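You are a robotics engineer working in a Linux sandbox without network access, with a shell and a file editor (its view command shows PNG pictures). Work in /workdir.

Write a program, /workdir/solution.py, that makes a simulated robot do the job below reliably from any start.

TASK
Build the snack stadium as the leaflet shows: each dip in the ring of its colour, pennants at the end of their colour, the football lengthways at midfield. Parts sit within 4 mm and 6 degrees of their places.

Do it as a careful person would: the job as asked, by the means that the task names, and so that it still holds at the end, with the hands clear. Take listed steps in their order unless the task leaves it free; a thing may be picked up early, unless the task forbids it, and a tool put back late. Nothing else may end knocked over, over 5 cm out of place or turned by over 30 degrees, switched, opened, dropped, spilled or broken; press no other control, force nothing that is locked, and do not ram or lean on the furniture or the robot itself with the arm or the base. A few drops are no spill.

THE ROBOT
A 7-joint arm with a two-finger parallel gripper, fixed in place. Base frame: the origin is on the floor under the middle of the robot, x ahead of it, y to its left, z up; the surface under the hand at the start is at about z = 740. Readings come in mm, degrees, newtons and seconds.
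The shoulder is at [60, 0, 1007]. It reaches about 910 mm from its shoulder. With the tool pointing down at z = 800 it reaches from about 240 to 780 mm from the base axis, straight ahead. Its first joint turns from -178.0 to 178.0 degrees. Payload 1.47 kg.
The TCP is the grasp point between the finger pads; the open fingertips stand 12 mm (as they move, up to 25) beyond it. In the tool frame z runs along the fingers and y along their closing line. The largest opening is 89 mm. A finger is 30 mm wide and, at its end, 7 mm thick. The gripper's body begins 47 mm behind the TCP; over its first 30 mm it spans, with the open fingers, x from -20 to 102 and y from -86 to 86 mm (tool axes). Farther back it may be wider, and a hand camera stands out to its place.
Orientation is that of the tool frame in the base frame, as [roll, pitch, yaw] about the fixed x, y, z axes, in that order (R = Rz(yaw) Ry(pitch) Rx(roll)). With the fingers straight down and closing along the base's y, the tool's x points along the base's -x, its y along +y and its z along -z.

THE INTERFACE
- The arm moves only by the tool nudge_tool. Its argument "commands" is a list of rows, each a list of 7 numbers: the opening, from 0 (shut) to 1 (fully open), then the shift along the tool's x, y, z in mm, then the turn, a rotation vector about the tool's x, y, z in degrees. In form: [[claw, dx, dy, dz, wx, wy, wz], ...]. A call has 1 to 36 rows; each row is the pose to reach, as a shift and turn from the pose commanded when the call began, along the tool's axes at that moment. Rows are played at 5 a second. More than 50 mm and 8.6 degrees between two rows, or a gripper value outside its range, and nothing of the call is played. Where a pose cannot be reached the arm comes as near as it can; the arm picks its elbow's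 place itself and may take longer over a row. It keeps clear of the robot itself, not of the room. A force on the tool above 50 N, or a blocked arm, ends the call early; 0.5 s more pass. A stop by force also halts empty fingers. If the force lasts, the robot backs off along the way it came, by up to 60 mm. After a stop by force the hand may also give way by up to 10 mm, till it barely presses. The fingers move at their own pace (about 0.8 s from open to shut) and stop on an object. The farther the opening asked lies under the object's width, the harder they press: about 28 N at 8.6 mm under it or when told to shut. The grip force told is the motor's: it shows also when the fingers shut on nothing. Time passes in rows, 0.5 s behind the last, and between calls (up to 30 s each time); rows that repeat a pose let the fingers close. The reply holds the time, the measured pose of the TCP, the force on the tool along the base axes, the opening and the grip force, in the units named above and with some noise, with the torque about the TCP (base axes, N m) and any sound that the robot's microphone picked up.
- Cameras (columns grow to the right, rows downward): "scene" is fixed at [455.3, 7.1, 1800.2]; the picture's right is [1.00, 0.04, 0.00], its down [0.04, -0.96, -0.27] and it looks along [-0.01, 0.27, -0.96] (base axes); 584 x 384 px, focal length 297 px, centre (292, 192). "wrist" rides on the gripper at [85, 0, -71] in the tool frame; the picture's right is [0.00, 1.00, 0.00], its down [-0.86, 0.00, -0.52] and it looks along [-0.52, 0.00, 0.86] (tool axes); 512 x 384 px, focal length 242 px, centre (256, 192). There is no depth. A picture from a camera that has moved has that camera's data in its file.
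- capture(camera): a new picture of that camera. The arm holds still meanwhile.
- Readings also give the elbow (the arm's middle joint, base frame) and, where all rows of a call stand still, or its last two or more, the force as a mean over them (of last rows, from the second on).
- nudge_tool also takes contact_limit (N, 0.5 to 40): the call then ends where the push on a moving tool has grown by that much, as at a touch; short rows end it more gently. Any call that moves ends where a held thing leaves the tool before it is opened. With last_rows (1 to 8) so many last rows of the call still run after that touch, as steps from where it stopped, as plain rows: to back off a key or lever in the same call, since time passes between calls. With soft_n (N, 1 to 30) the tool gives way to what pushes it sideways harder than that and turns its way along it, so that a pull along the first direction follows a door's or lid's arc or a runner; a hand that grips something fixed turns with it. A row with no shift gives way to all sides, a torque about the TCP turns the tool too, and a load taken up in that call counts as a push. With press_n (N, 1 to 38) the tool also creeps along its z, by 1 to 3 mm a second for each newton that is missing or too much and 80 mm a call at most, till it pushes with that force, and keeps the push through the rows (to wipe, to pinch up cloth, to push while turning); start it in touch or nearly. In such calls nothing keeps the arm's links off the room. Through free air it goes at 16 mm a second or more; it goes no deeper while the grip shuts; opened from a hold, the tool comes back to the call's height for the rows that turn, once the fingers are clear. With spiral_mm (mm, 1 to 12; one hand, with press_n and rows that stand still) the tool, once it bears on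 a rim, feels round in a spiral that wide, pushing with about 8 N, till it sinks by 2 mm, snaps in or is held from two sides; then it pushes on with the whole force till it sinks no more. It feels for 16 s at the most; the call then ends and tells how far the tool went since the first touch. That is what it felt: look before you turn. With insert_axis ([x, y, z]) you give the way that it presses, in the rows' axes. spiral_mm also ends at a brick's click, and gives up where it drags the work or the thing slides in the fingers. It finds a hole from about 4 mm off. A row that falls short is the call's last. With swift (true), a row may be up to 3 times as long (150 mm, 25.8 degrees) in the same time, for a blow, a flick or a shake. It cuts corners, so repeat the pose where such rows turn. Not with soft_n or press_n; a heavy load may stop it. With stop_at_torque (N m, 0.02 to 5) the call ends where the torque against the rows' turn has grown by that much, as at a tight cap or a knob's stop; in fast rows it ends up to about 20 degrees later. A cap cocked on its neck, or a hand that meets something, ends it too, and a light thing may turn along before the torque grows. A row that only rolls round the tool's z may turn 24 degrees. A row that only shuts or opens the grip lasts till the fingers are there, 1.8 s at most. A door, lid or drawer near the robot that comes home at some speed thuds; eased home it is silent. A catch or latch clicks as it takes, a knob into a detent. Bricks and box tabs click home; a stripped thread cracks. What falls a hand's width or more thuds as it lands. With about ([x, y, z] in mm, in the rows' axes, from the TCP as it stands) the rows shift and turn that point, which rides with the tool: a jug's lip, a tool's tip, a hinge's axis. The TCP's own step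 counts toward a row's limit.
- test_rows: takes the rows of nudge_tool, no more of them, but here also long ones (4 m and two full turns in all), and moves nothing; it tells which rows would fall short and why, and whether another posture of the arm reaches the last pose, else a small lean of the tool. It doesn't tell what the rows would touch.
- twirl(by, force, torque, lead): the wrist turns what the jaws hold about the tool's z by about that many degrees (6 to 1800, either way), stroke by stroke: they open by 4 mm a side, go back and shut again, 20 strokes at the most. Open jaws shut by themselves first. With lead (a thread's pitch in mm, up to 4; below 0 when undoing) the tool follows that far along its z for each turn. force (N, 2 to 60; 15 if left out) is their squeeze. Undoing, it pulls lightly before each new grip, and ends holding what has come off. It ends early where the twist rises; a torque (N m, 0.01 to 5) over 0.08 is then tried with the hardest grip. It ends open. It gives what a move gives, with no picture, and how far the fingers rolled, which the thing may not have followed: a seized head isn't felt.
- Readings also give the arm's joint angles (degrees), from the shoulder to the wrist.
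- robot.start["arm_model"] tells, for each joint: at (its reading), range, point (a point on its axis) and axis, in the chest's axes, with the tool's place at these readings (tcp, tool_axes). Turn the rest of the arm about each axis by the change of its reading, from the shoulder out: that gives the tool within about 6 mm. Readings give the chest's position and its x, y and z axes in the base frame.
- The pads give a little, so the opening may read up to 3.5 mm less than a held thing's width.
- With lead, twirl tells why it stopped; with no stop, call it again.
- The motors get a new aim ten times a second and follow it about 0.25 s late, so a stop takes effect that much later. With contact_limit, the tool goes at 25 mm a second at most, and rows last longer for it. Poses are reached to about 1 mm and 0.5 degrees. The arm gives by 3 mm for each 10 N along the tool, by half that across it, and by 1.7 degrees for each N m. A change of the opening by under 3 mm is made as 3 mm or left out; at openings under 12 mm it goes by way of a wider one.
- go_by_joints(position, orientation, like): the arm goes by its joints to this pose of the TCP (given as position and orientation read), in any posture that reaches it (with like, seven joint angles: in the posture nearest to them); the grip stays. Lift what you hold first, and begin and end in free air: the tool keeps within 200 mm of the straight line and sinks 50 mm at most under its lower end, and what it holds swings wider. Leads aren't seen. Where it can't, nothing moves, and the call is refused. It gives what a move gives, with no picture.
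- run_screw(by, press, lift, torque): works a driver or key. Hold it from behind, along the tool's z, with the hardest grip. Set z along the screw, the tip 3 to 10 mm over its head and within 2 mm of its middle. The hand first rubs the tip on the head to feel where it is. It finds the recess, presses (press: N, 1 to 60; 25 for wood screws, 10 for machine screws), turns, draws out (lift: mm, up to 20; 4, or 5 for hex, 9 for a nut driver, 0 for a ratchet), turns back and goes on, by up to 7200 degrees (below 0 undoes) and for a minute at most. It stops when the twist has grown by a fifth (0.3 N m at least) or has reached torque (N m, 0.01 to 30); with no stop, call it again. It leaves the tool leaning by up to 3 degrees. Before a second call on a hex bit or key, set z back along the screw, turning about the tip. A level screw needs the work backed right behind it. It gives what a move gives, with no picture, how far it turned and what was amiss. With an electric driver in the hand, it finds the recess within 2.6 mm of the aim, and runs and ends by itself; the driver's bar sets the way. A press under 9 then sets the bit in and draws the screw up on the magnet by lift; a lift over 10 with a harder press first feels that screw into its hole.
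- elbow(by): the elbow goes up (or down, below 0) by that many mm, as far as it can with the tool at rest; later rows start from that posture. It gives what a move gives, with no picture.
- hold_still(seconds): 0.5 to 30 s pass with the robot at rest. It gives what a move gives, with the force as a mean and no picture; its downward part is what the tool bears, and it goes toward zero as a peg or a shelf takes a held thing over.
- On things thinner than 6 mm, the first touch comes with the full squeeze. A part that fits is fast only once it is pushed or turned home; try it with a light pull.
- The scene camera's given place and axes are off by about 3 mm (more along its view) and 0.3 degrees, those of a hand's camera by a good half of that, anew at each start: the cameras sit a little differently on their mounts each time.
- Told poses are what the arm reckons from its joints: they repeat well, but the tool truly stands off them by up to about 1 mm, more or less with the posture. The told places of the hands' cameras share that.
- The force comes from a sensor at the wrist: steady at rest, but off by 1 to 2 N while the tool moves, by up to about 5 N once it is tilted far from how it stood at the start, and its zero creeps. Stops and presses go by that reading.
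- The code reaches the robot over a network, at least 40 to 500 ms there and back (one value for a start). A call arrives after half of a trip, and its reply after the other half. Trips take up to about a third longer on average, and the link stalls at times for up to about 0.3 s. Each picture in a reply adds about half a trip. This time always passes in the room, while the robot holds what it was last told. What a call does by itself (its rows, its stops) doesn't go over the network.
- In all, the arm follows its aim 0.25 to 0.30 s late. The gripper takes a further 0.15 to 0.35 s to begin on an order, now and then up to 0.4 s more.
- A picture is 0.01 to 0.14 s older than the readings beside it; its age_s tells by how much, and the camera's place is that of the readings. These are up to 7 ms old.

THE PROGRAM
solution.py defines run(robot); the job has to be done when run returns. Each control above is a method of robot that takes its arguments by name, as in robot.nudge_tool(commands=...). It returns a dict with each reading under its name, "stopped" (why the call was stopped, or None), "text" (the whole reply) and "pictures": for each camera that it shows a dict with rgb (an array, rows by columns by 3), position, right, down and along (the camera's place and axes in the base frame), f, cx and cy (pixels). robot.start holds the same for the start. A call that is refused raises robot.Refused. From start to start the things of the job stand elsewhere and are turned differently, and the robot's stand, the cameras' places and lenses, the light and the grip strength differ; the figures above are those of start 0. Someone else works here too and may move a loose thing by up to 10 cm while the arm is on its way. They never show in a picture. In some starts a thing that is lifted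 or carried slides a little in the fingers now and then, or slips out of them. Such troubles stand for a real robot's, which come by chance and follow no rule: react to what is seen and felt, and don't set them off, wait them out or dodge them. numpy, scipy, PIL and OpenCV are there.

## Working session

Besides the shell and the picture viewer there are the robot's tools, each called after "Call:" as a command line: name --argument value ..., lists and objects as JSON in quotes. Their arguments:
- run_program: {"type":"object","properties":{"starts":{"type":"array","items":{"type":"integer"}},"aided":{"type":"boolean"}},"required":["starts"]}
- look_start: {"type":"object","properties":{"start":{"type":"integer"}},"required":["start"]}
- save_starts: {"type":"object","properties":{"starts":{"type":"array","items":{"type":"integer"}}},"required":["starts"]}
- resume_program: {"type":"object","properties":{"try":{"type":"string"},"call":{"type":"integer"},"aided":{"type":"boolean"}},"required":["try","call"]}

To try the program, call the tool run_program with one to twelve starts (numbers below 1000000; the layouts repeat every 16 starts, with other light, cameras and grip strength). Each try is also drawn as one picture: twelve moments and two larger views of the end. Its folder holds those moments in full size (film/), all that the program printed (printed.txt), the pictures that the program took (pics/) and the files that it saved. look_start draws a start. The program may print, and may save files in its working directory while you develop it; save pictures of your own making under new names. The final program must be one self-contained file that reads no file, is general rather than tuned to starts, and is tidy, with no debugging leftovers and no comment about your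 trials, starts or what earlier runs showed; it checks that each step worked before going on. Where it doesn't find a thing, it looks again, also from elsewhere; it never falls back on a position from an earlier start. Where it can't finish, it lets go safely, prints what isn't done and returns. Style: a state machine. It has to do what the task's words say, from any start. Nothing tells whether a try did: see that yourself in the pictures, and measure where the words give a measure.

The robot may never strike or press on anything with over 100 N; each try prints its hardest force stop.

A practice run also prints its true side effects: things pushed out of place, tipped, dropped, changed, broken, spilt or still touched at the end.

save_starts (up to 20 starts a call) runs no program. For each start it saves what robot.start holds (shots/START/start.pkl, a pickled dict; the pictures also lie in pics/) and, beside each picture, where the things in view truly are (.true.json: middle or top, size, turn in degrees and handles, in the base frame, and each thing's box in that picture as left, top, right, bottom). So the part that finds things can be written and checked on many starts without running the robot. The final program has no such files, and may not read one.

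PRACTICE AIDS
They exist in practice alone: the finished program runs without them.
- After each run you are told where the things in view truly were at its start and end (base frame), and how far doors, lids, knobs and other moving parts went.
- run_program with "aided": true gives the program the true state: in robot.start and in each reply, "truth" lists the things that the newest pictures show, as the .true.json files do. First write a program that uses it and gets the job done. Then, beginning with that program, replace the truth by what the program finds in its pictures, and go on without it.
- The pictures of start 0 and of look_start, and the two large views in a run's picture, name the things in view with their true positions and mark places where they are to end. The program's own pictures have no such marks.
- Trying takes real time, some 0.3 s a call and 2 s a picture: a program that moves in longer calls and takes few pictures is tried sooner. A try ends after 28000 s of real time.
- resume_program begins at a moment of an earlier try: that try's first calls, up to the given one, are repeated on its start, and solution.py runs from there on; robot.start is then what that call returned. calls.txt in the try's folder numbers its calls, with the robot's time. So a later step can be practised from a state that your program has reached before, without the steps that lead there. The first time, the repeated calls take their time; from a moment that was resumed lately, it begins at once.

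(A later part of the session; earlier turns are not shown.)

View /workdir/tmp/e_all.png

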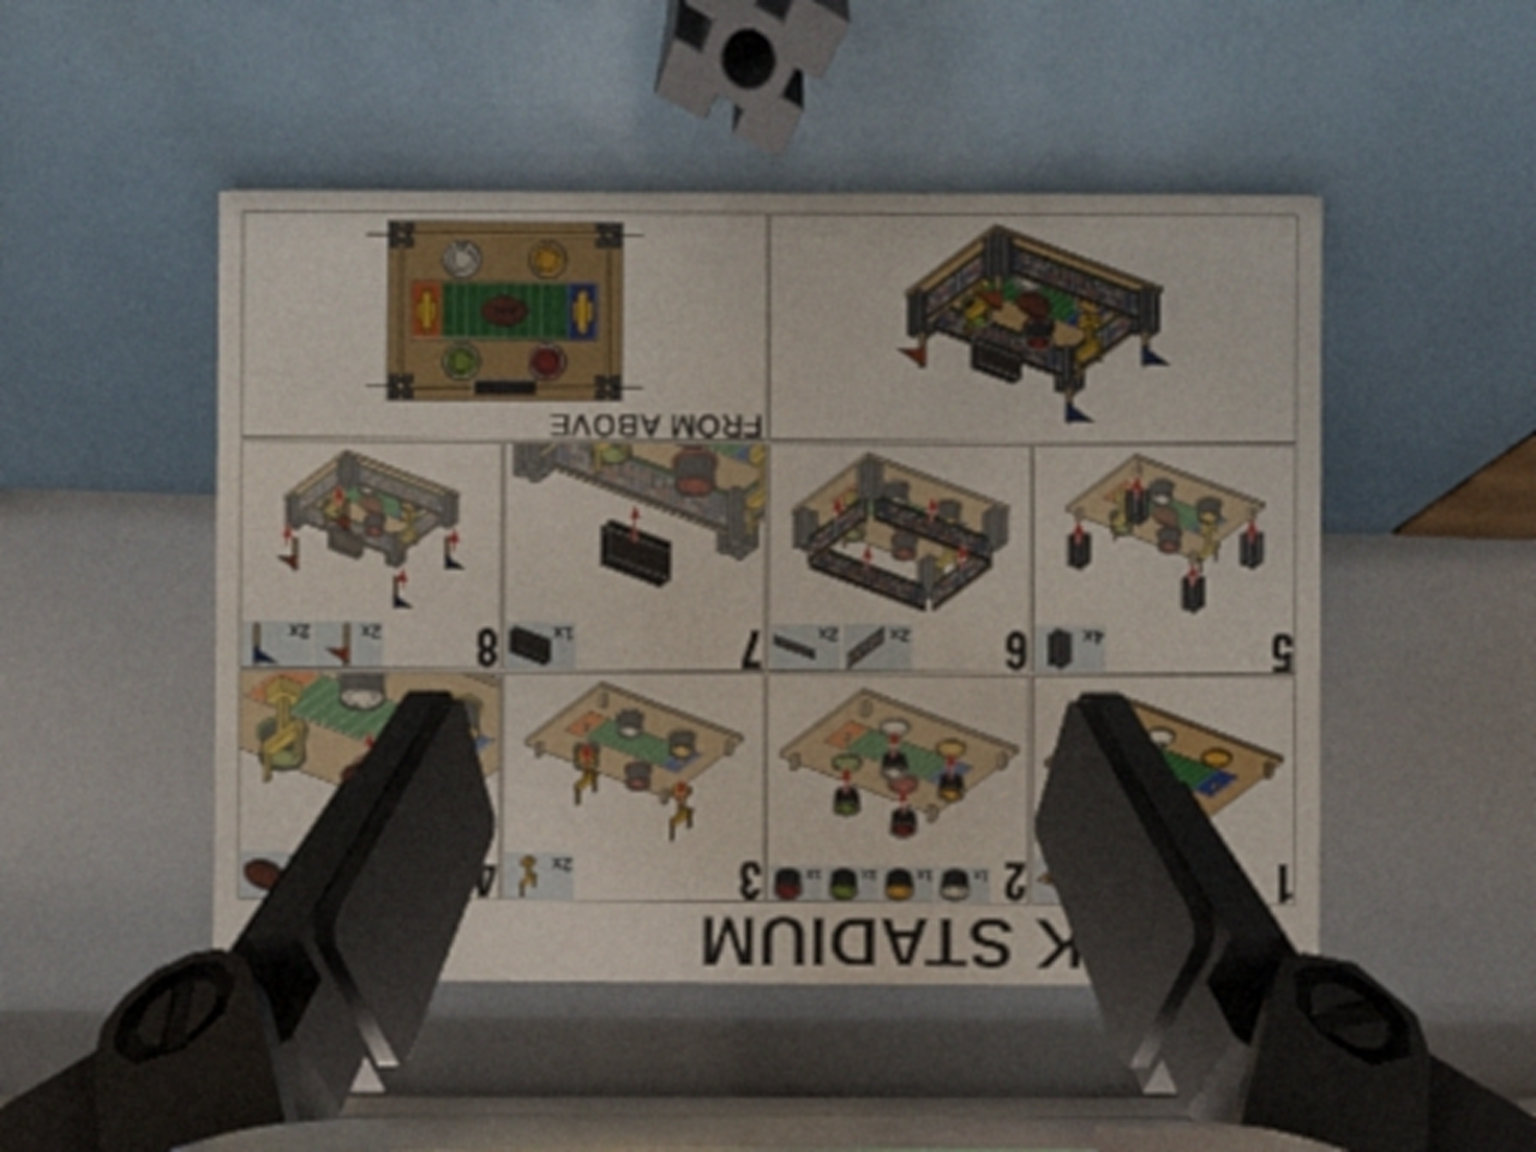

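```bash
cd /workdir; python3 -c "
import pickle,cv2,numpy as np
L=dict(pickle.load(open('runs/003_start0/log.pkl','rb')))
def g(n,box=(0,0,512,384),f=3):
    im=L[n]['pictures']['wrist']['rgb'][::-1,::-1,::-1]
    im=np.clip(im.astype(float)*1.5,0,255).astype(np.uint8)
    return cv2.resize(im[box[1]:box[3],box[0]:box[2]],None,fx=f,fy=f,interpolation=cv2.INTER_LANCZOS4)
cv2.imwrite('tmp/a.png',np.vstack([np.hstack([g('p55_120',(130,40,390,360),3),g('p157_120',(130,40,390,360),3)])]))
cv2.imwrite('tmp/b.png',np.vstack([np.hstack([g('p260_120',(130,40,390,360),3),g('p362_120',(130,40,390,360),3)])]))
cv2.imwrite('tmp/c.png',np.vstack([np.hstack([g('done',(160,140,360,310),5),g('above',(160,140,360,310),5)])]))
"
```

```text
(no output)
```

View /workdir/tmp/a.png

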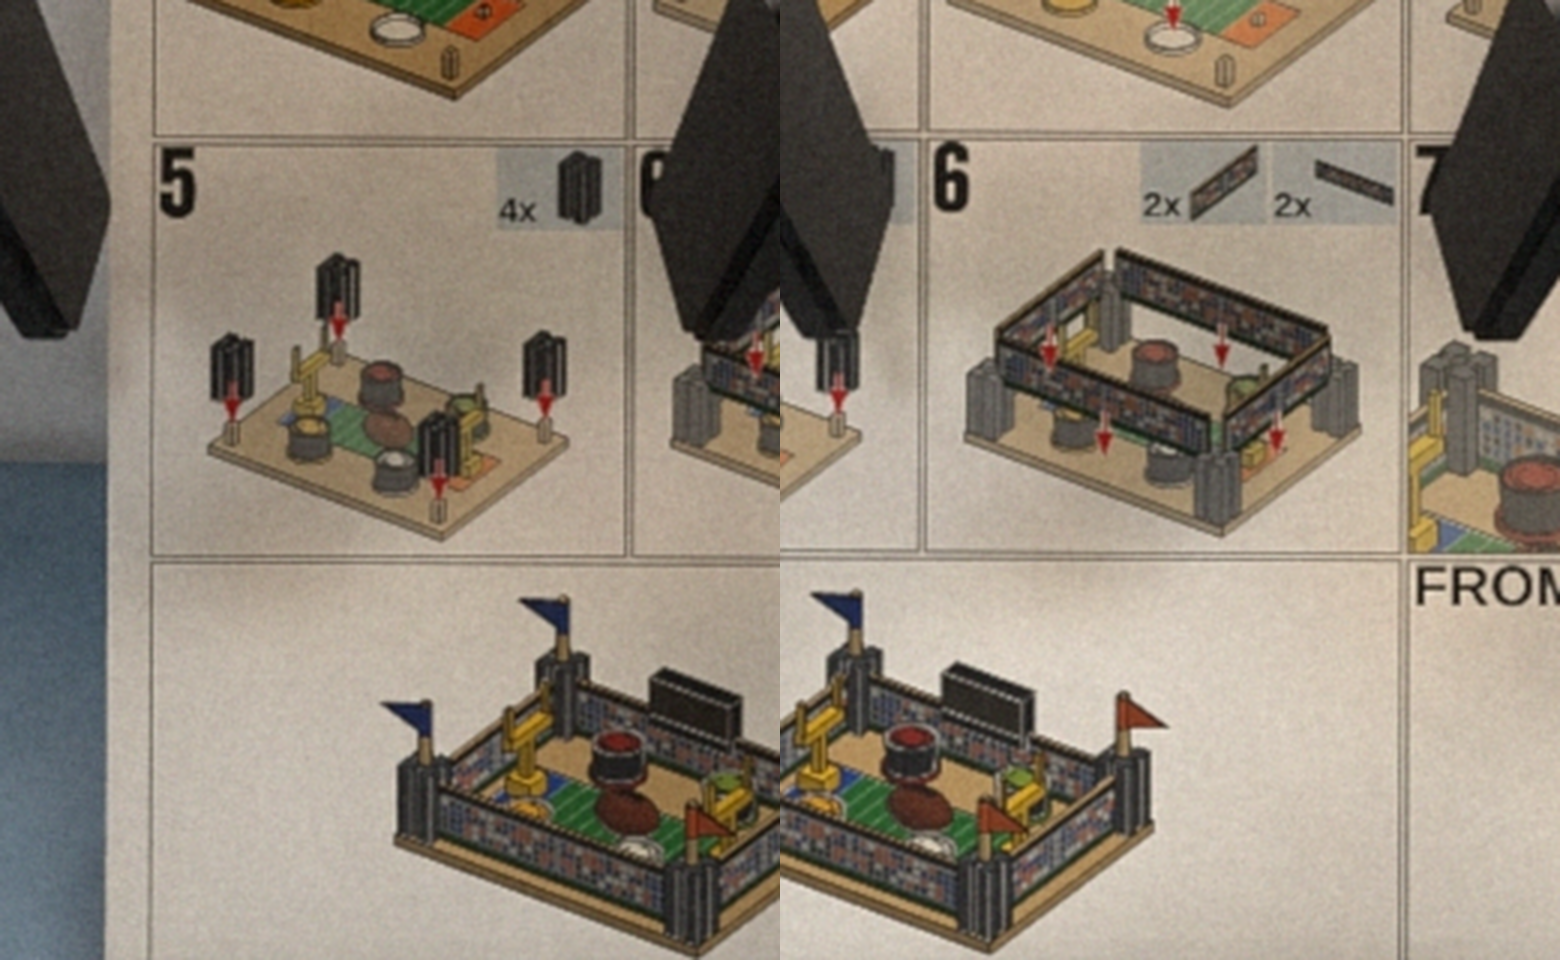

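View /workdir/tmp/b.png

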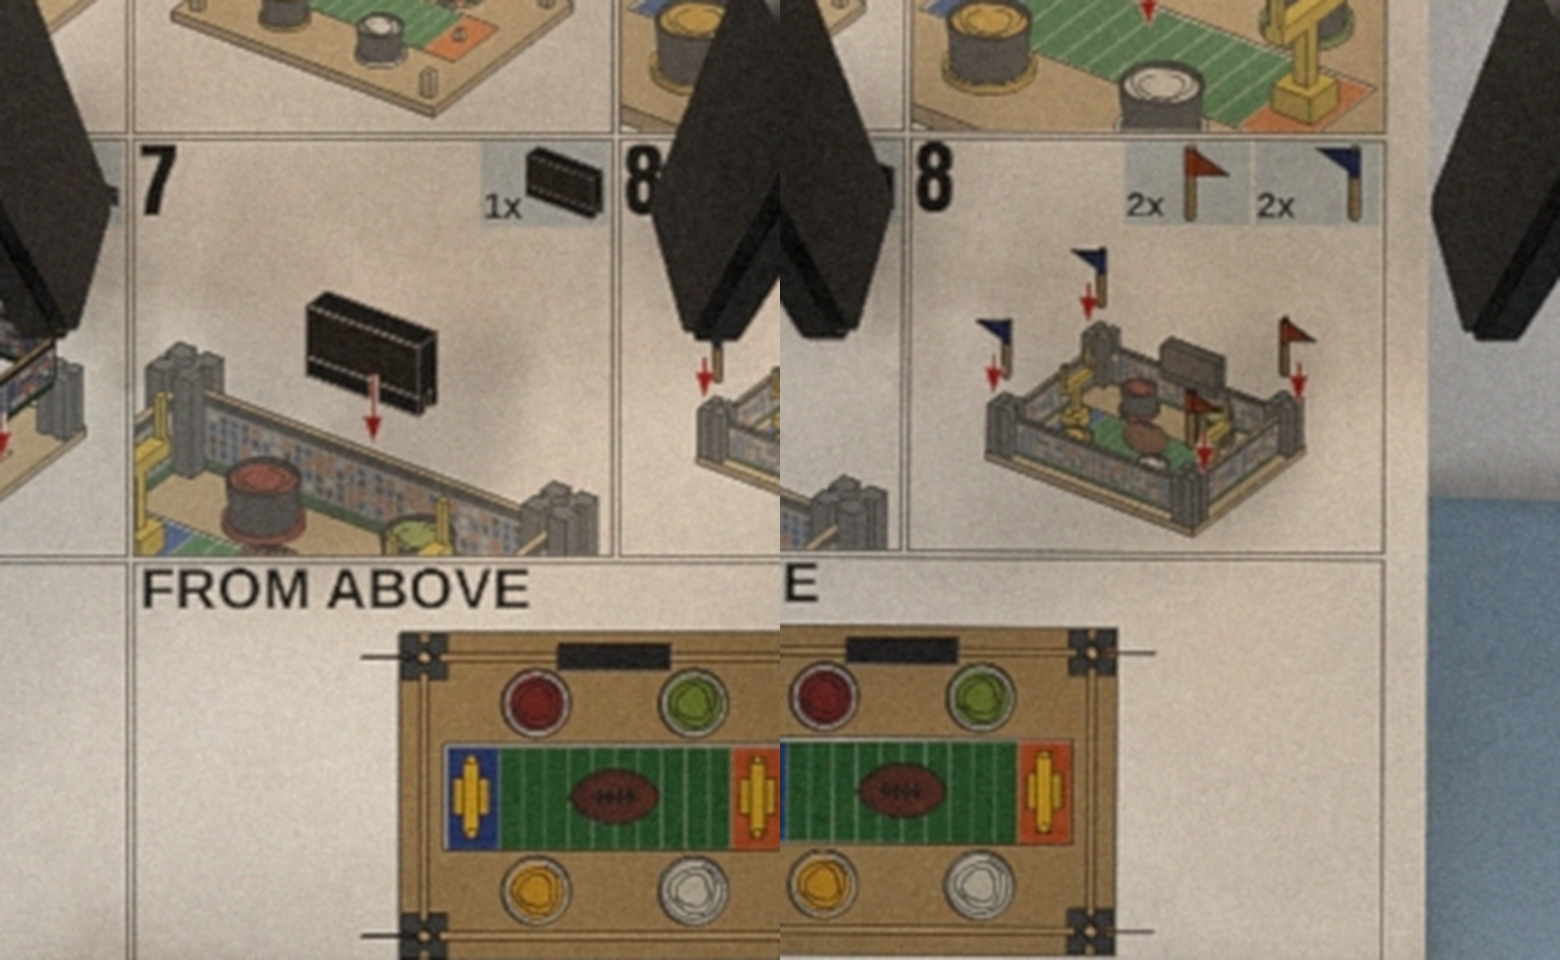

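View /workdir/tmp/c.png

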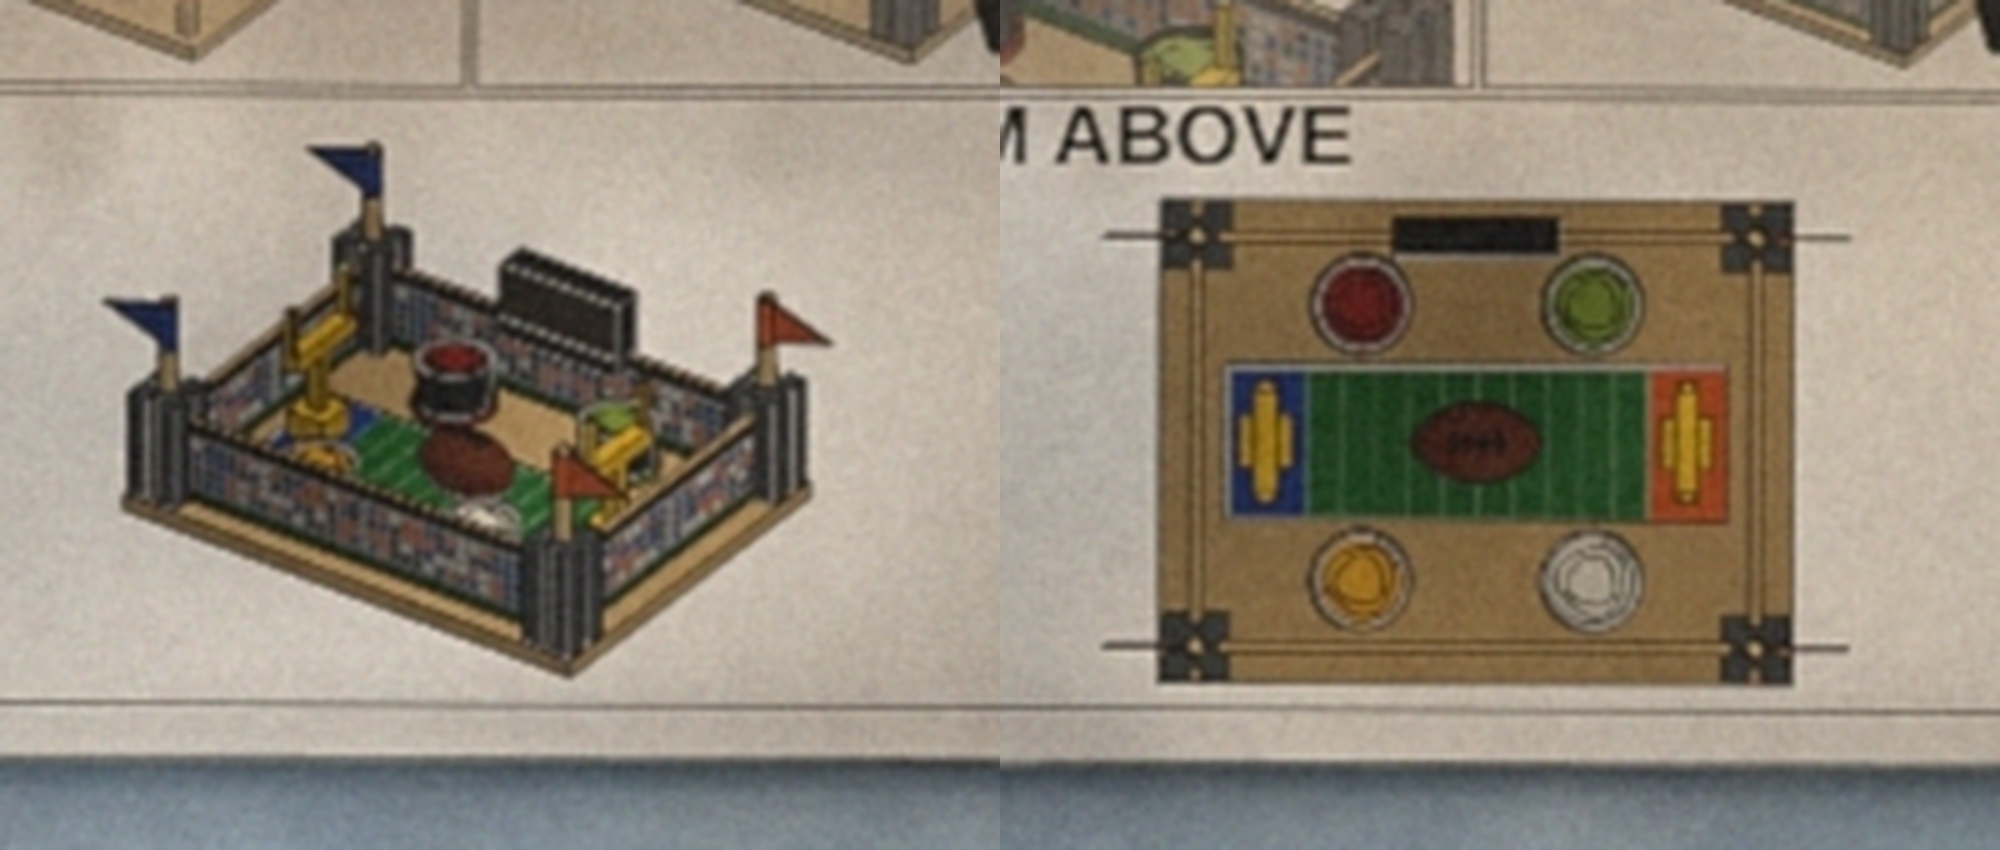

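```bash
cd /workdir; cat > dev/base.py <<'EOF'
import numpy as np, cv2, pickle, time
from scipy.spatial.transform import Rotation as Rot

def rpy(o): return Rot.from_euler('xyz', o, degrees=True).as_matrix()
def rz(a): return Rot.from_euler('z', a, degrees=True).as_matrix()
def ry(a): return Rot.from_euler('y', a, degrees=True).as_matrix()
def rx(a): return Rot.from_euler('x', a, degrees=True).as_matrix()
def wrap(a): return (a+180)%360-180
DOWN=np.diag([-1.,1,-1])
def tool(heading, tilt=0):
    return rz(heading)@ry(-tilt)@DOWN
CAM=np.array([85.,0,-71])
def az(p): return np.degrees(np.arctan2(p[1],p[0]-60))
class Arm:
    def __init__(s,robot):
        s.r=robot; s.take(robot.start); s.sync(); s.claw=min(1,s.last['opening']/89); s.n=0; s.log=[]; s.verbose=True
    def take(s,a):
        s.last=a; s.mp=np.array(a['position']); s.mR=rpy(a['orientation'])
        return a
    def sync(s): s.p=s.mp.copy(); s.R=s.mR.copy()
    def play(s,poses,claw=None,**kw):
        if claw is not None: s.claw=claw
        for i in range(0,len(poses),36):
            ch=poses[i:i+36]
            rows=[[float(x) for x in (s.claw,*(s.R.T@(p-s.p)),*Rot.from_matrix(s.R.T@R).as_rotvec(degrees=True))] for p,R in ch]
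            t=time.time()
            a=s.take(s.r.nudge_tool(commands=rows,**kw))
            s.p,s.R=ch[-1]
            e=s.mp-s.p; ew=Rot.from_matrix(s.mR@s.R.T).as_rotvec(degrees=True)
            if s.verbose: print('go',np.round(s.p,1),'err',e.round(1),ew.round(1),'F',a['ft_force'],a['opening'],a['grasp_force'],np.round(a['joint angles']).astype(int),a['stopped'],'t',a['time'],'real %.1f'%(time.time()-t))
            if a['stopped'] or np.linalg.norm(e)>5:
                print(a['text']); s.sync(); break
        return a
    def go(s,p,heading=None,tilt=0,claw=None,step=40,turn=7.5,hold=1,**kw):
        p=np.array(p,float)
        y=s.R[:,1]; h0=np.degrees(np.arctan2(-y[0],y[1])); 
        t0=np.degrees(np.arctan2(s.R[:,2]@rz(h0)[:,0],-s.R[2,2]))
        if heading is None: heading=h0
        r0=wrap(h0-az(s.p)-180); r1=wrap(heading-az(p)-180)
        dh=r1-r0+wrap(az(p)-az(s.p))
        n=int(max(1,np.ceil(np.linalg.norm(p-s.p)/step),np.ceil(np.hypot(dh,tilt-t0)/turn)))
        poses=[(s.p+(p-s.p)*k/n,tool(h0+dh*k/n,t0+(tilt-t0)*k/n)) for k in range(1,n+1)]
        return s.play(poses+[poses[-1]]*hold,claw,**kw)
    def grip(s,mm,n=4):
        return s.play([(s.p,s.R)]*n,mm/89)
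    def shot(s,name,cam='wrist'):
        a=s.r.capture(camera=cam)
        s.log.append((name,dict(a['pictures'][cam],tcp=s.mp,R=s.mR,opening=s.last['opening'],truth=a.get('truth'))))
        pickle.dump(s.log,open('log.pkl','wb'))
        return a
    def look(s,target,heading,tilt,dist,name,up=0):
        R=tool(heading,tilt); al=R@ry(up)@np.array([-0.517,0,0.856])
        p=np.array(target)-al*dist-R@CAM
        s.go([*s.p[:2],max(s.p[2],930)],None,tilt,hold=0)
        s.go([*p[:2],max(p[2],930)],heading,tilt,hold=0)
        s.go(p,heading,tilt)
        return s.shot(name)
EOF
cat dev/base.py > solution.py; cat >> solution.py <<'EOF'
def run(robot):
    A=Arm(robot)
    # board
    A.look([363,322,752],225,-25,330,'board0')
    A.look([363,322,752],135,-25,330,'board1')
    A.look([363,322,752],315,-25,330,'board2')
    B=lambda x,y,z: np.array([363,322,0])+rz(-45)@np.array([x,y,z])
    A.look(B(-150,-110,767),225,0,150,'peg0',10)
    A.look(B(-150,-110,767),135,35,160,'peg1',10)
    A.look(B(-112,0,760),135,0,150,'gpeg0',10)
    A.look(B(-112,0,760),135,35,160,'gpeg1',10)
    A.look(B(62,-75,755),225,0,140,'ring0',10)
    A.look(B(62,-75,755),225,35,160,'ring1',10)
    A.look([128,437,800],190,0,150,'tower0',20)
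    A.look([128,437,815],190,-15,130,'tower1',15)
    A.look([356,610,778],157,40,170,'tower2',10)
    A.look([135,617,790],221,0,260,'rack0',20)
    A.look([135,617,780],131,25,260,'rack1',10)
    A.look([230,620,780],221,35,190,'rack2',10)
    A.look([617,332,795],0,0,175,'goal0',10)
    A.look([617,332,795],-60,40,170,'goal1',10)
    A.look([617,332,795],-90,40,170,'goal2',10)
    A.look([617,332,795],45,40,170,'goal3',10)
    A.look([685,180,800],225,0,200,'pen0',20)
    A.look([685,180,800],-45,30,220,'pen1',10)
    A.look([685,180,800],45,30,200,'pen2',10)
    A.look([617,151,770],131,20,180,'score0',10)
    A.look([617,151,770],221,-10,200,'score1',10)
    A.look([508,19,760],180,-10,140,'dip0',20)
    A.look([463,105,760],-30,40,160,'dip1',10)
    A.look([612,-13,760],180,-10,150,'ball0',20)
    A.look([612,-13,760],130,40,160,'ball1',10)
    A.look([612,-13,760],40,40,160,'ball2',10)
EOF
```

```text
(no output)
```

Call:
run_program --starts '[0]' --aided true

```text
start 0: the program ran to its end; ended at 177 s after 116 calls; force stops 0; side effects: none; picture: runs/004_start0/film.png
truly, at the start (base frame, mm): stadium field middle [363.0, 322.0, 761.0], turned -45.0 degrees; corner tower middle [128.0, 437.0, 778.0], turned -80.0 degrees; corner tower middle [226.0, 529.0, 778.0], turned -32.0 degrees; corner tower middle [502.0, 532.0, 778.0], turned 21.0 degrees; corner tower middle [356.0, 610.0, 778.0], turned -23.0 degrees; long stadium wall middle [174.0, 572.0, 777.0], turned 41.0 degrees; long stadium wall middle [148.0, 602.0, 777.0], turned 41.0 degrees; short stadium wall middle [121.0, 632.0, 777.0], turned 41.0 degrees; short stadium wall middle [95.0, 662.0, 777.0], turned 41.0 degrees; salsa dip middle [512.0, 170.0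, 758.0], turned -45.0 degrees; guacamole dip middle [463.0, 105.0, 758.0], turned -74.0 degrees; queso dip middle [604.0, 77.0, 758.0], turned -42.0 degrees; sour cream dip middle [508.0, 19.0, 758.0], turned -41.0 degrees; goal post middle [765.0, 302.0, 792.0], turned -16.0 degrees; goal post middle [617.0, 332.0, 792.0], turned -180.0 degrees; scoreboard middle [617.0, 151.0, 767.0], turned 131.0 degrees
truly, at the end (base frame, mm): stadium field middle [363.0, 322.0, 761.0], turned -45.0 degrees; corner tower middle [128.0, 437.0, 778.0], turned -80.0 degrees; corner tower middle [226.0, 529.0, 778.0], turned -32.0 degrees; corner tower middle [502.0, 532.0, 778.0], turned 21.0 degrees; corner tower middle [356.0, 610.0, 778.0], turned -23.0 degrees; long stadium wall middle [174.0, 572.0, 777.0], turned 41.0 degrees; long stadium wall middle [148.0, 602.0, 777.0], turned 41.0 degrees; short stadium wall middle [121.0, 632.0, 777.0], turned 41.0 degrees; short stadium wall middle [95.0, 662.0, 777.0], turned 41.0 degrees; salsa dip middle [512.0, 170.0, 758.0], turned -45.0 degrees; guacamole dip middle [463.0, 105.0, 758.0], turned -74.0 degrees; queso dip middle [604.0, 77.0, 758.0], turned -42.0 degrees; sour cream dip middle [508.0, 19.0, 758.0], turned -41.0 degrees; goal post middle [765.0, 302.0, 792.0], turned -16.0 degrees; goal post middle [617.0, 332.0, 792.0], turned -180.0 degrees; scoreboard middle [617.0, 151.0, 767.0], turned 131.0 degrees
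.3 -0.4 -0.1] [0.1 0.2 0.2] F [0.0, 0.0, 0.1] 89.0 0.0 [ 32  21 -18  98  -3  58  66] None t 137.1 real 0.7
go [592.3 129.5 930. ] err [ 0.2  0.5 -0.2] [-0.1 -0.1  0.3] F [0.2, 0.2, 0.1] 89.0 0.1 [ 17  11  -5 113   8  48 -34] None t 140.3 real 1.5
go [592.3 129.5 881.6] err [-0.4 -0.2 -0.9] [-0.1 -0.1  0.2] F [0.1, 0.2, 0.2] 89.0 0.0 [ 16  15  -4 116   9  41 -35] None t 141.6 real 0.6
go [592.3 129.5 930. ] err [-0.6 -0.5 -0.6] [-0.2 -0.1  0.2] F [0.0, 0.2, 0.0] 89.0 0.1 [ 16  11  -5 113   7  48 -34] None t 143.1 real 0.6
go [439.4  19.  930. ] err [-0.6  0.5 -0.9] [-0.2  0.1 -0. ] F [0.0, -0.1, -0.3] 89.0 0.0 [  9 -22  -6 148  -4  44   6] None t 145.1 real 0.9
go [439.4  19.  815.3] err [-0.6 -0.  -0.3] [-0.2 -0.   0.1] F [0.0, 0.3, 0.1] 89.0 0.0 [  9  -6  -6 156  -4  20   6] None t 146.6 real 0.8
go [439.4  19.  930. ] err [0.4 0.8 0.8] [ 0.  -0.2  0.2] F [-0.1, 0.0, 0.0] 89.0 0.1 [  8  19  -7 101   3 101   0] None t 149.1 real 1.0
go [437.6 119.7 930. ] err [-0.7  0.3  0. ] [-0.1  0.2 -0. ] F [0.4, 0.0, 0.0] 89.0 0.0 [ 28 -21   3 153 -56  42 -78] None t 153.8 real 2.1
go [437.6 119.7 837.5] err [-0.5  0.3 -0.7] [-0.1  0.2 -0. ] F [0.3, 0.3, 0.3] 89.0 0.0 [ 24  -6   5 153 -77  34 -54] None t 155.4 real 0.8
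go [437.6 119.7 930. ] err [-0.3 -0.1  0.2] [ 0.  -0.1  0.2] F [-0.2, -0.2, -0.3] 89.0 0.1 [  32   -7  -17  129    6   64 -138] None t 157.8 real 1.0
go [543.6 -13.  930. ] err [0.2 0.2 0.1] [ 0.2 -0.  -0.1] F [-0.2, 0.1, 0.1] 89.0 0.0 [ 14  -2 -16 128   0  44  -2] None t 162.8 real 2.2
go [543.6 -13.  825.3] err [-0.7  0.3  0. ] [ 0.2 -0.   0. ] F [0.4, 0.0, 0.1] 89.0 0.2 [ 13  10 -15 134   7  26  -7] None t 164.3 real 0.8
go [543.6 -13.  930. ] err [0.5 0.3 0. ] [-0.2 -0.3  0.1] F [0.0, 0.0, -0.2] 89.0 0.1 [  9  42 -17  65   7 113  -7] None t 166.8 real 1.0
go [630.9 -35.5 930. ] err [ 0.4  0.1 -0.1] [-0.1 -0.  -0.1] F [0.1, -0.2, 0.2] 89.0 0.0 [ -9  59 -15  37  36 118  37] None t 168.9 real 1.0
go [630.9 -35.5 837.5] err [-0.1  0.3 -0.6] [-0.1 -0.1 -0.1] F [-0.3, -0.3, 0.2] 89.0 0.0 [ -6  60 -16  51  34 106  30] None t 170.4 real 0.7
go [630.9 -35.5 930. ] err [-0.3  0.2  0.5] [-0.2 -0.2 -0.1] F [-0.3, -0.2, 0.2] 89.0 0.0 [ -9  58 -14  38  34 118  37] None t 172.1 real 0.7
go [589.5 -31.9 930. ] err [-0.5  0.3  0.3] [ 0.  -0.1 -0.1] F [0.1, -0.2, 0.4] 89.0 0.1 [ 14   3 -25 130  61  36  82] None t 175.2 real 1.4
go [589.5 -31.9 837.5] err [-0.2 -0.  -0.3] [-0.1 -0.   0. ] F [0.0, -0.4, 0.3] 89.0 0.0 [ 11  16 -22 129  80  35  62] None t 176.8 real 0.6
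```

```bash
cd /workdir; cat > dev/view.py <<'EOF'
import pickle,cv2,numpy as np,sys
def load(run): return dict(pickle.load(open(f'runs/{run}/log.pkl','rb')))
def crop(c,box=(0,0,512,384),f=2,gain=1.3,name=None):
    im=np.clip(c['rgb'][...,::-1].astype(float)*gain,0,255).astype(np.uint8)
    im=cv2.resize(im[box[1]:box[3],box[0]:box[2]],None,fx=f,fy=f,interpolation=cv2.INTER_CUBIC)
    if name: cv2.putText(im,name,(5,20),0,0.7,(0,0,255),2)
    return im
def sheet(ims,cols,path):
    h=max(i.shape[0] for i in ims); w=max(i.shape[1] for i in ims)
    ims=[np.pad(i,((0,h-i.shape[0]),(0,w-i.shape[1]),(0,0))) for i in ims]
    while len(ims)%cols: ims.append(np.zeros_like(ims[0]))
    cv2.imwrite(path,np.vstack([np.hstack(ims[i:i+cols]) for i in range(0,len(ims),cols)]))
EOF
python3 -c "
import sys; sys.path.insert(0,'dev')
from view import *
L=load('004_start0')
sheet([crop(L[n],(140,30,372,262),2.6,name=n) for n in ['peg0','peg1','gpeg0','gpeg1','ring0','ring1']],3,'tmp/a.png')
sheet([crop(L[n],(140,20,372,252),2.6,name=n) for n in ['tower0','tower1','tower2','goal0','goal1','goal2']],3,'tmp/b.png')
"
```

```text
(no output)
```

View /workdir/tmp/a.png

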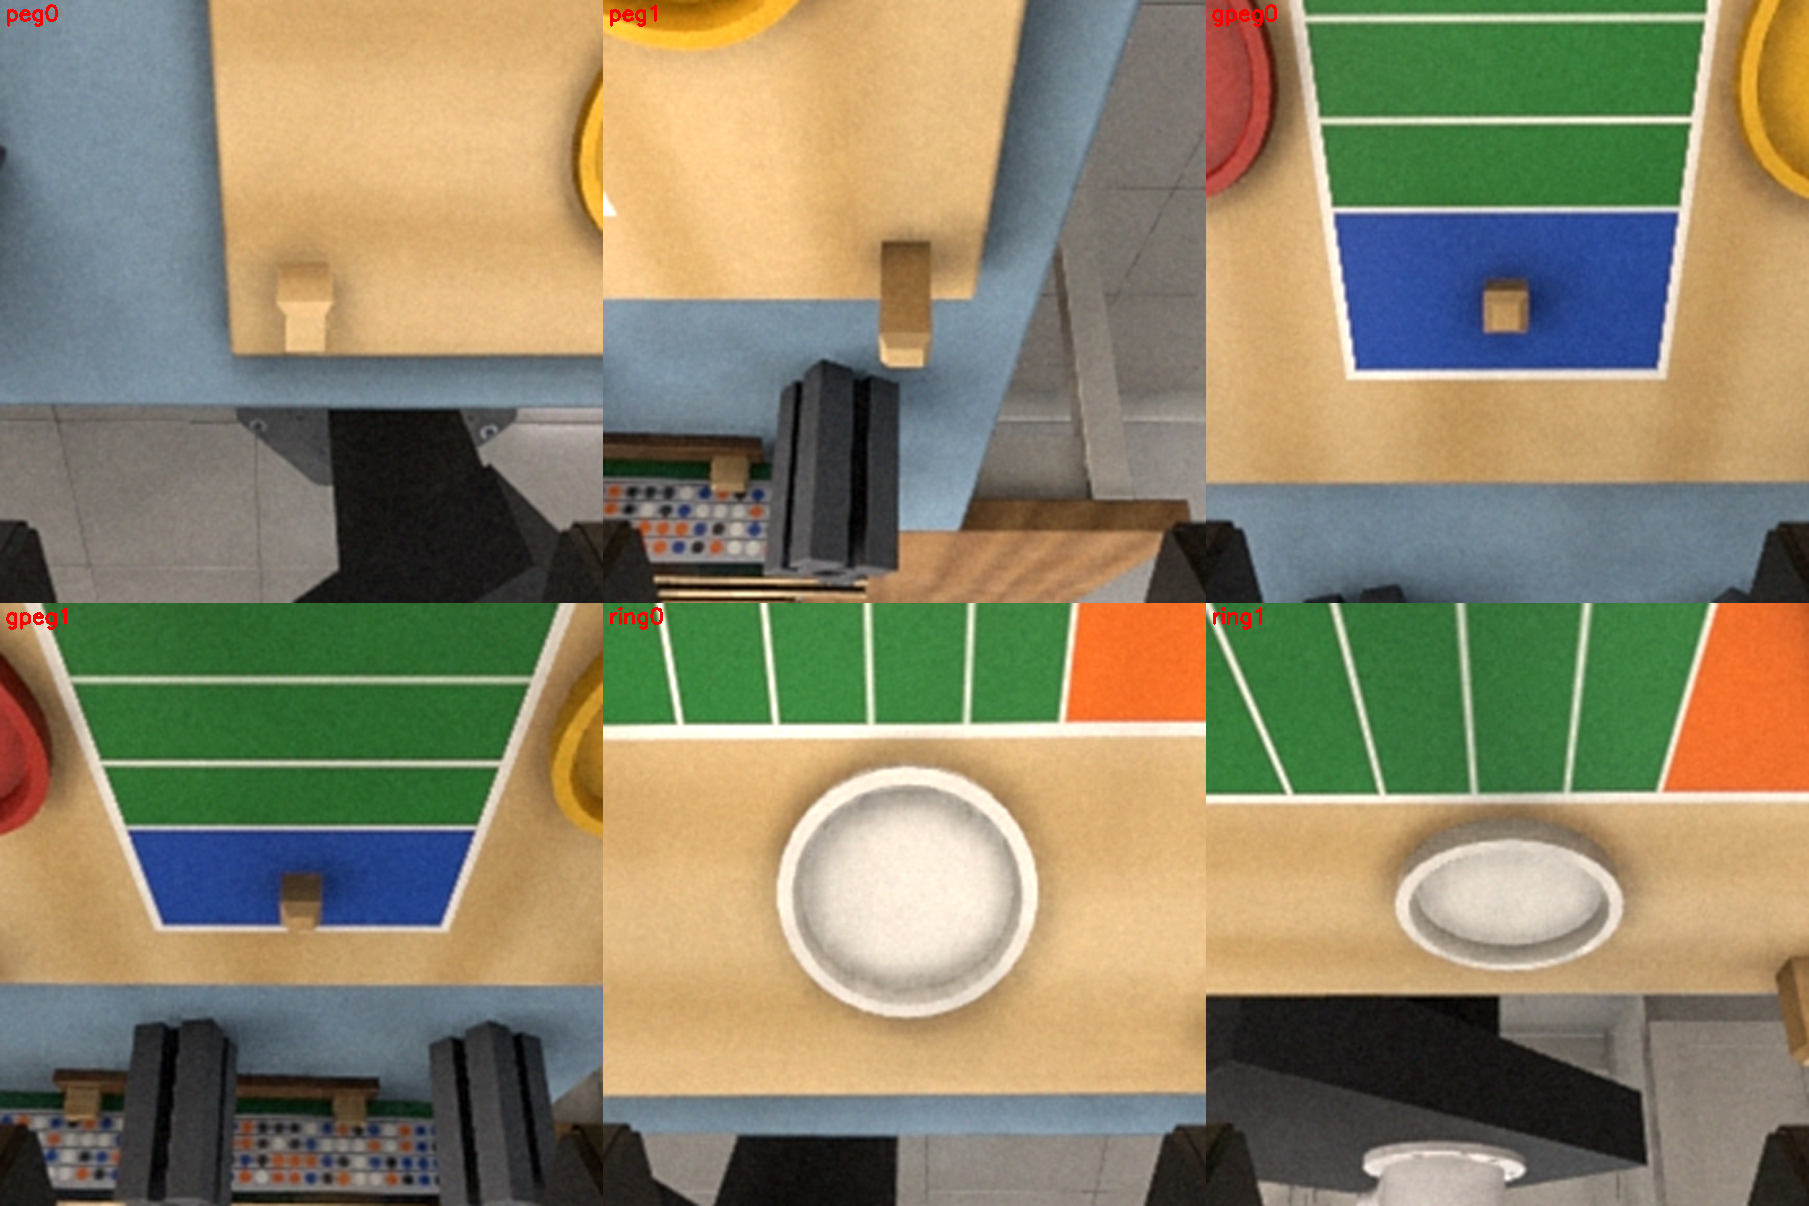

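View /workdir/tmp/b.png

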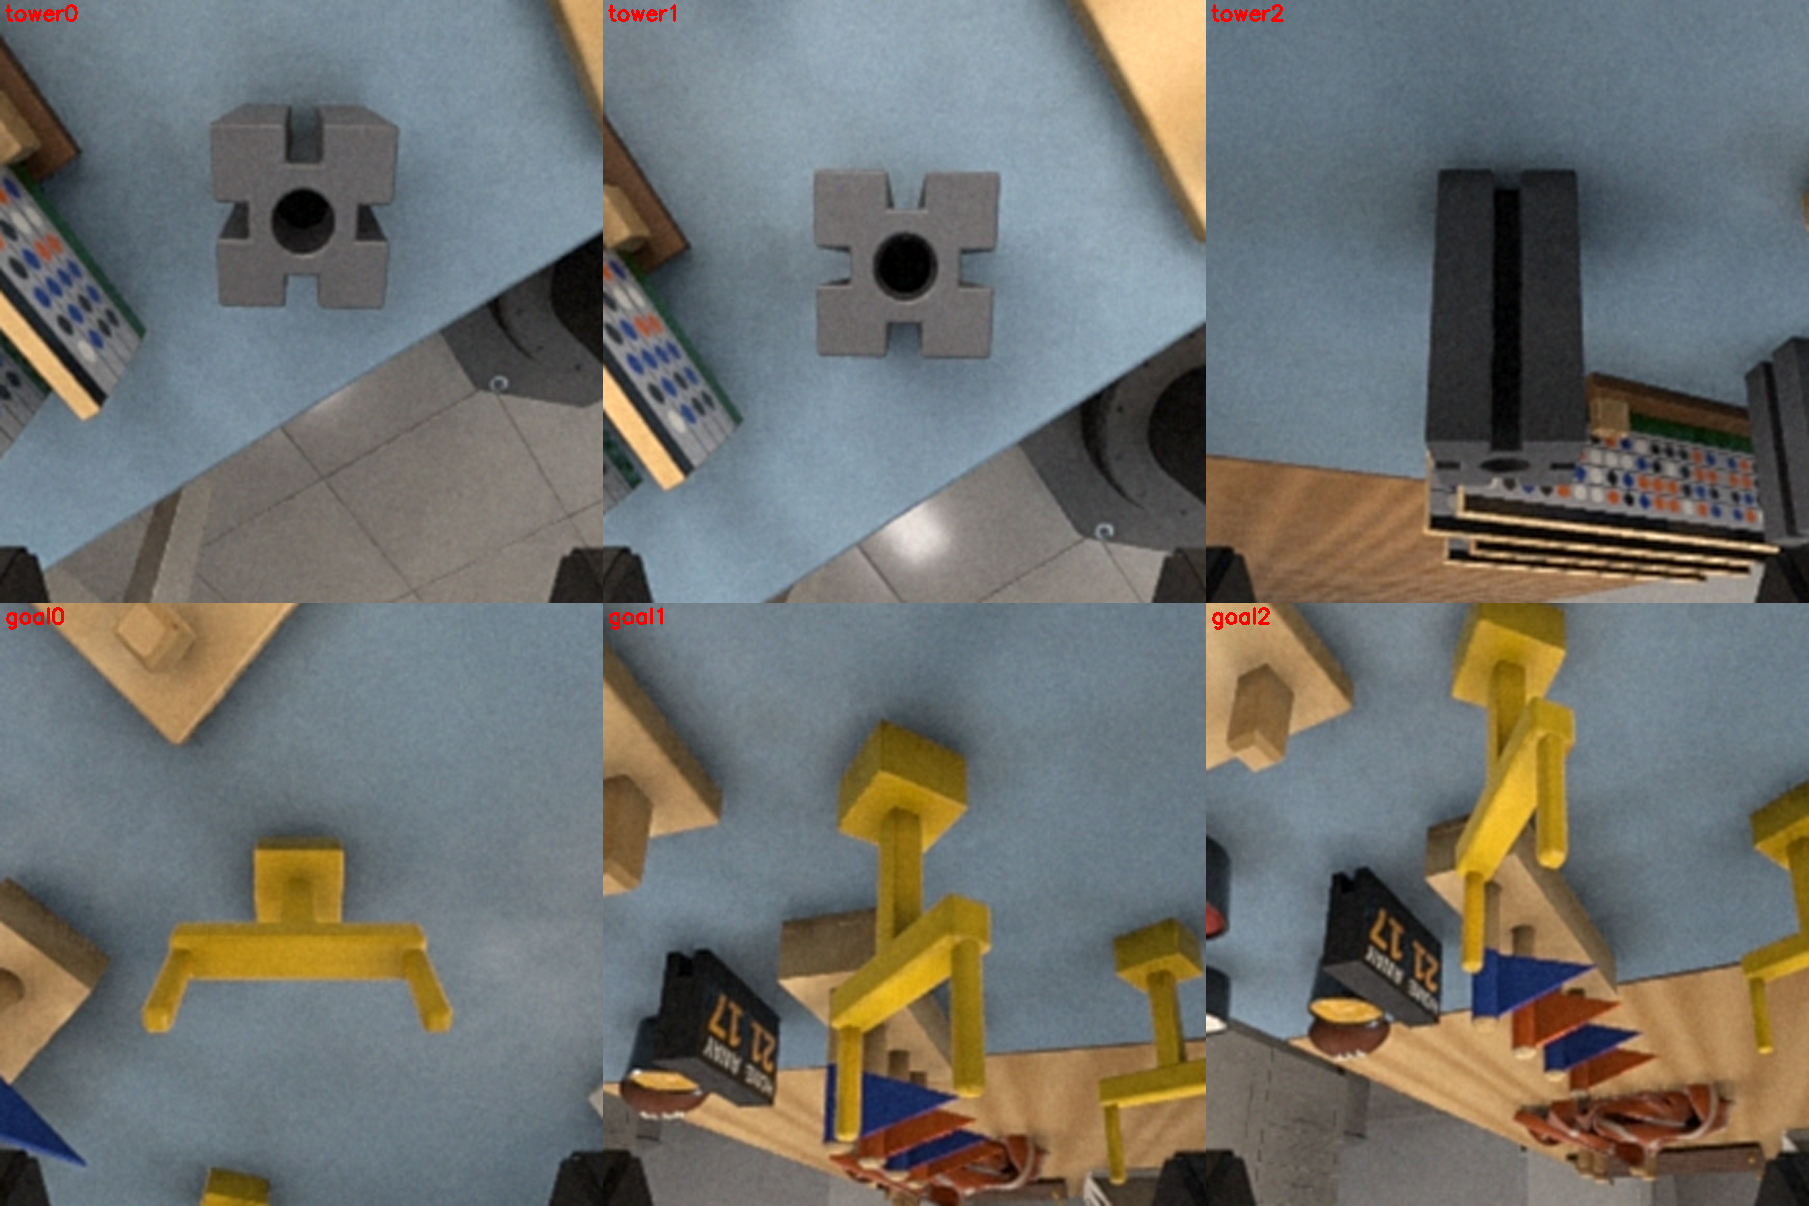

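```bash
cd /workdir; python3 -c "
import sys; sys.path.insert(0,'dev')
from view import *
L=load('004_start0')
sheet([crop(L[n],(140,20,372,252),2.4,name=n) for n in ['score0','score1','dip0','dip1','ball0','ball1']],3,'tmp/a.png')
sheet([crop(L[n],(70,0,442,270),2.2,name=n) for n in ['pen0','pen2','rack0','rack1']],2,'tmp/b.png')
"
```

```text
(no output)
```

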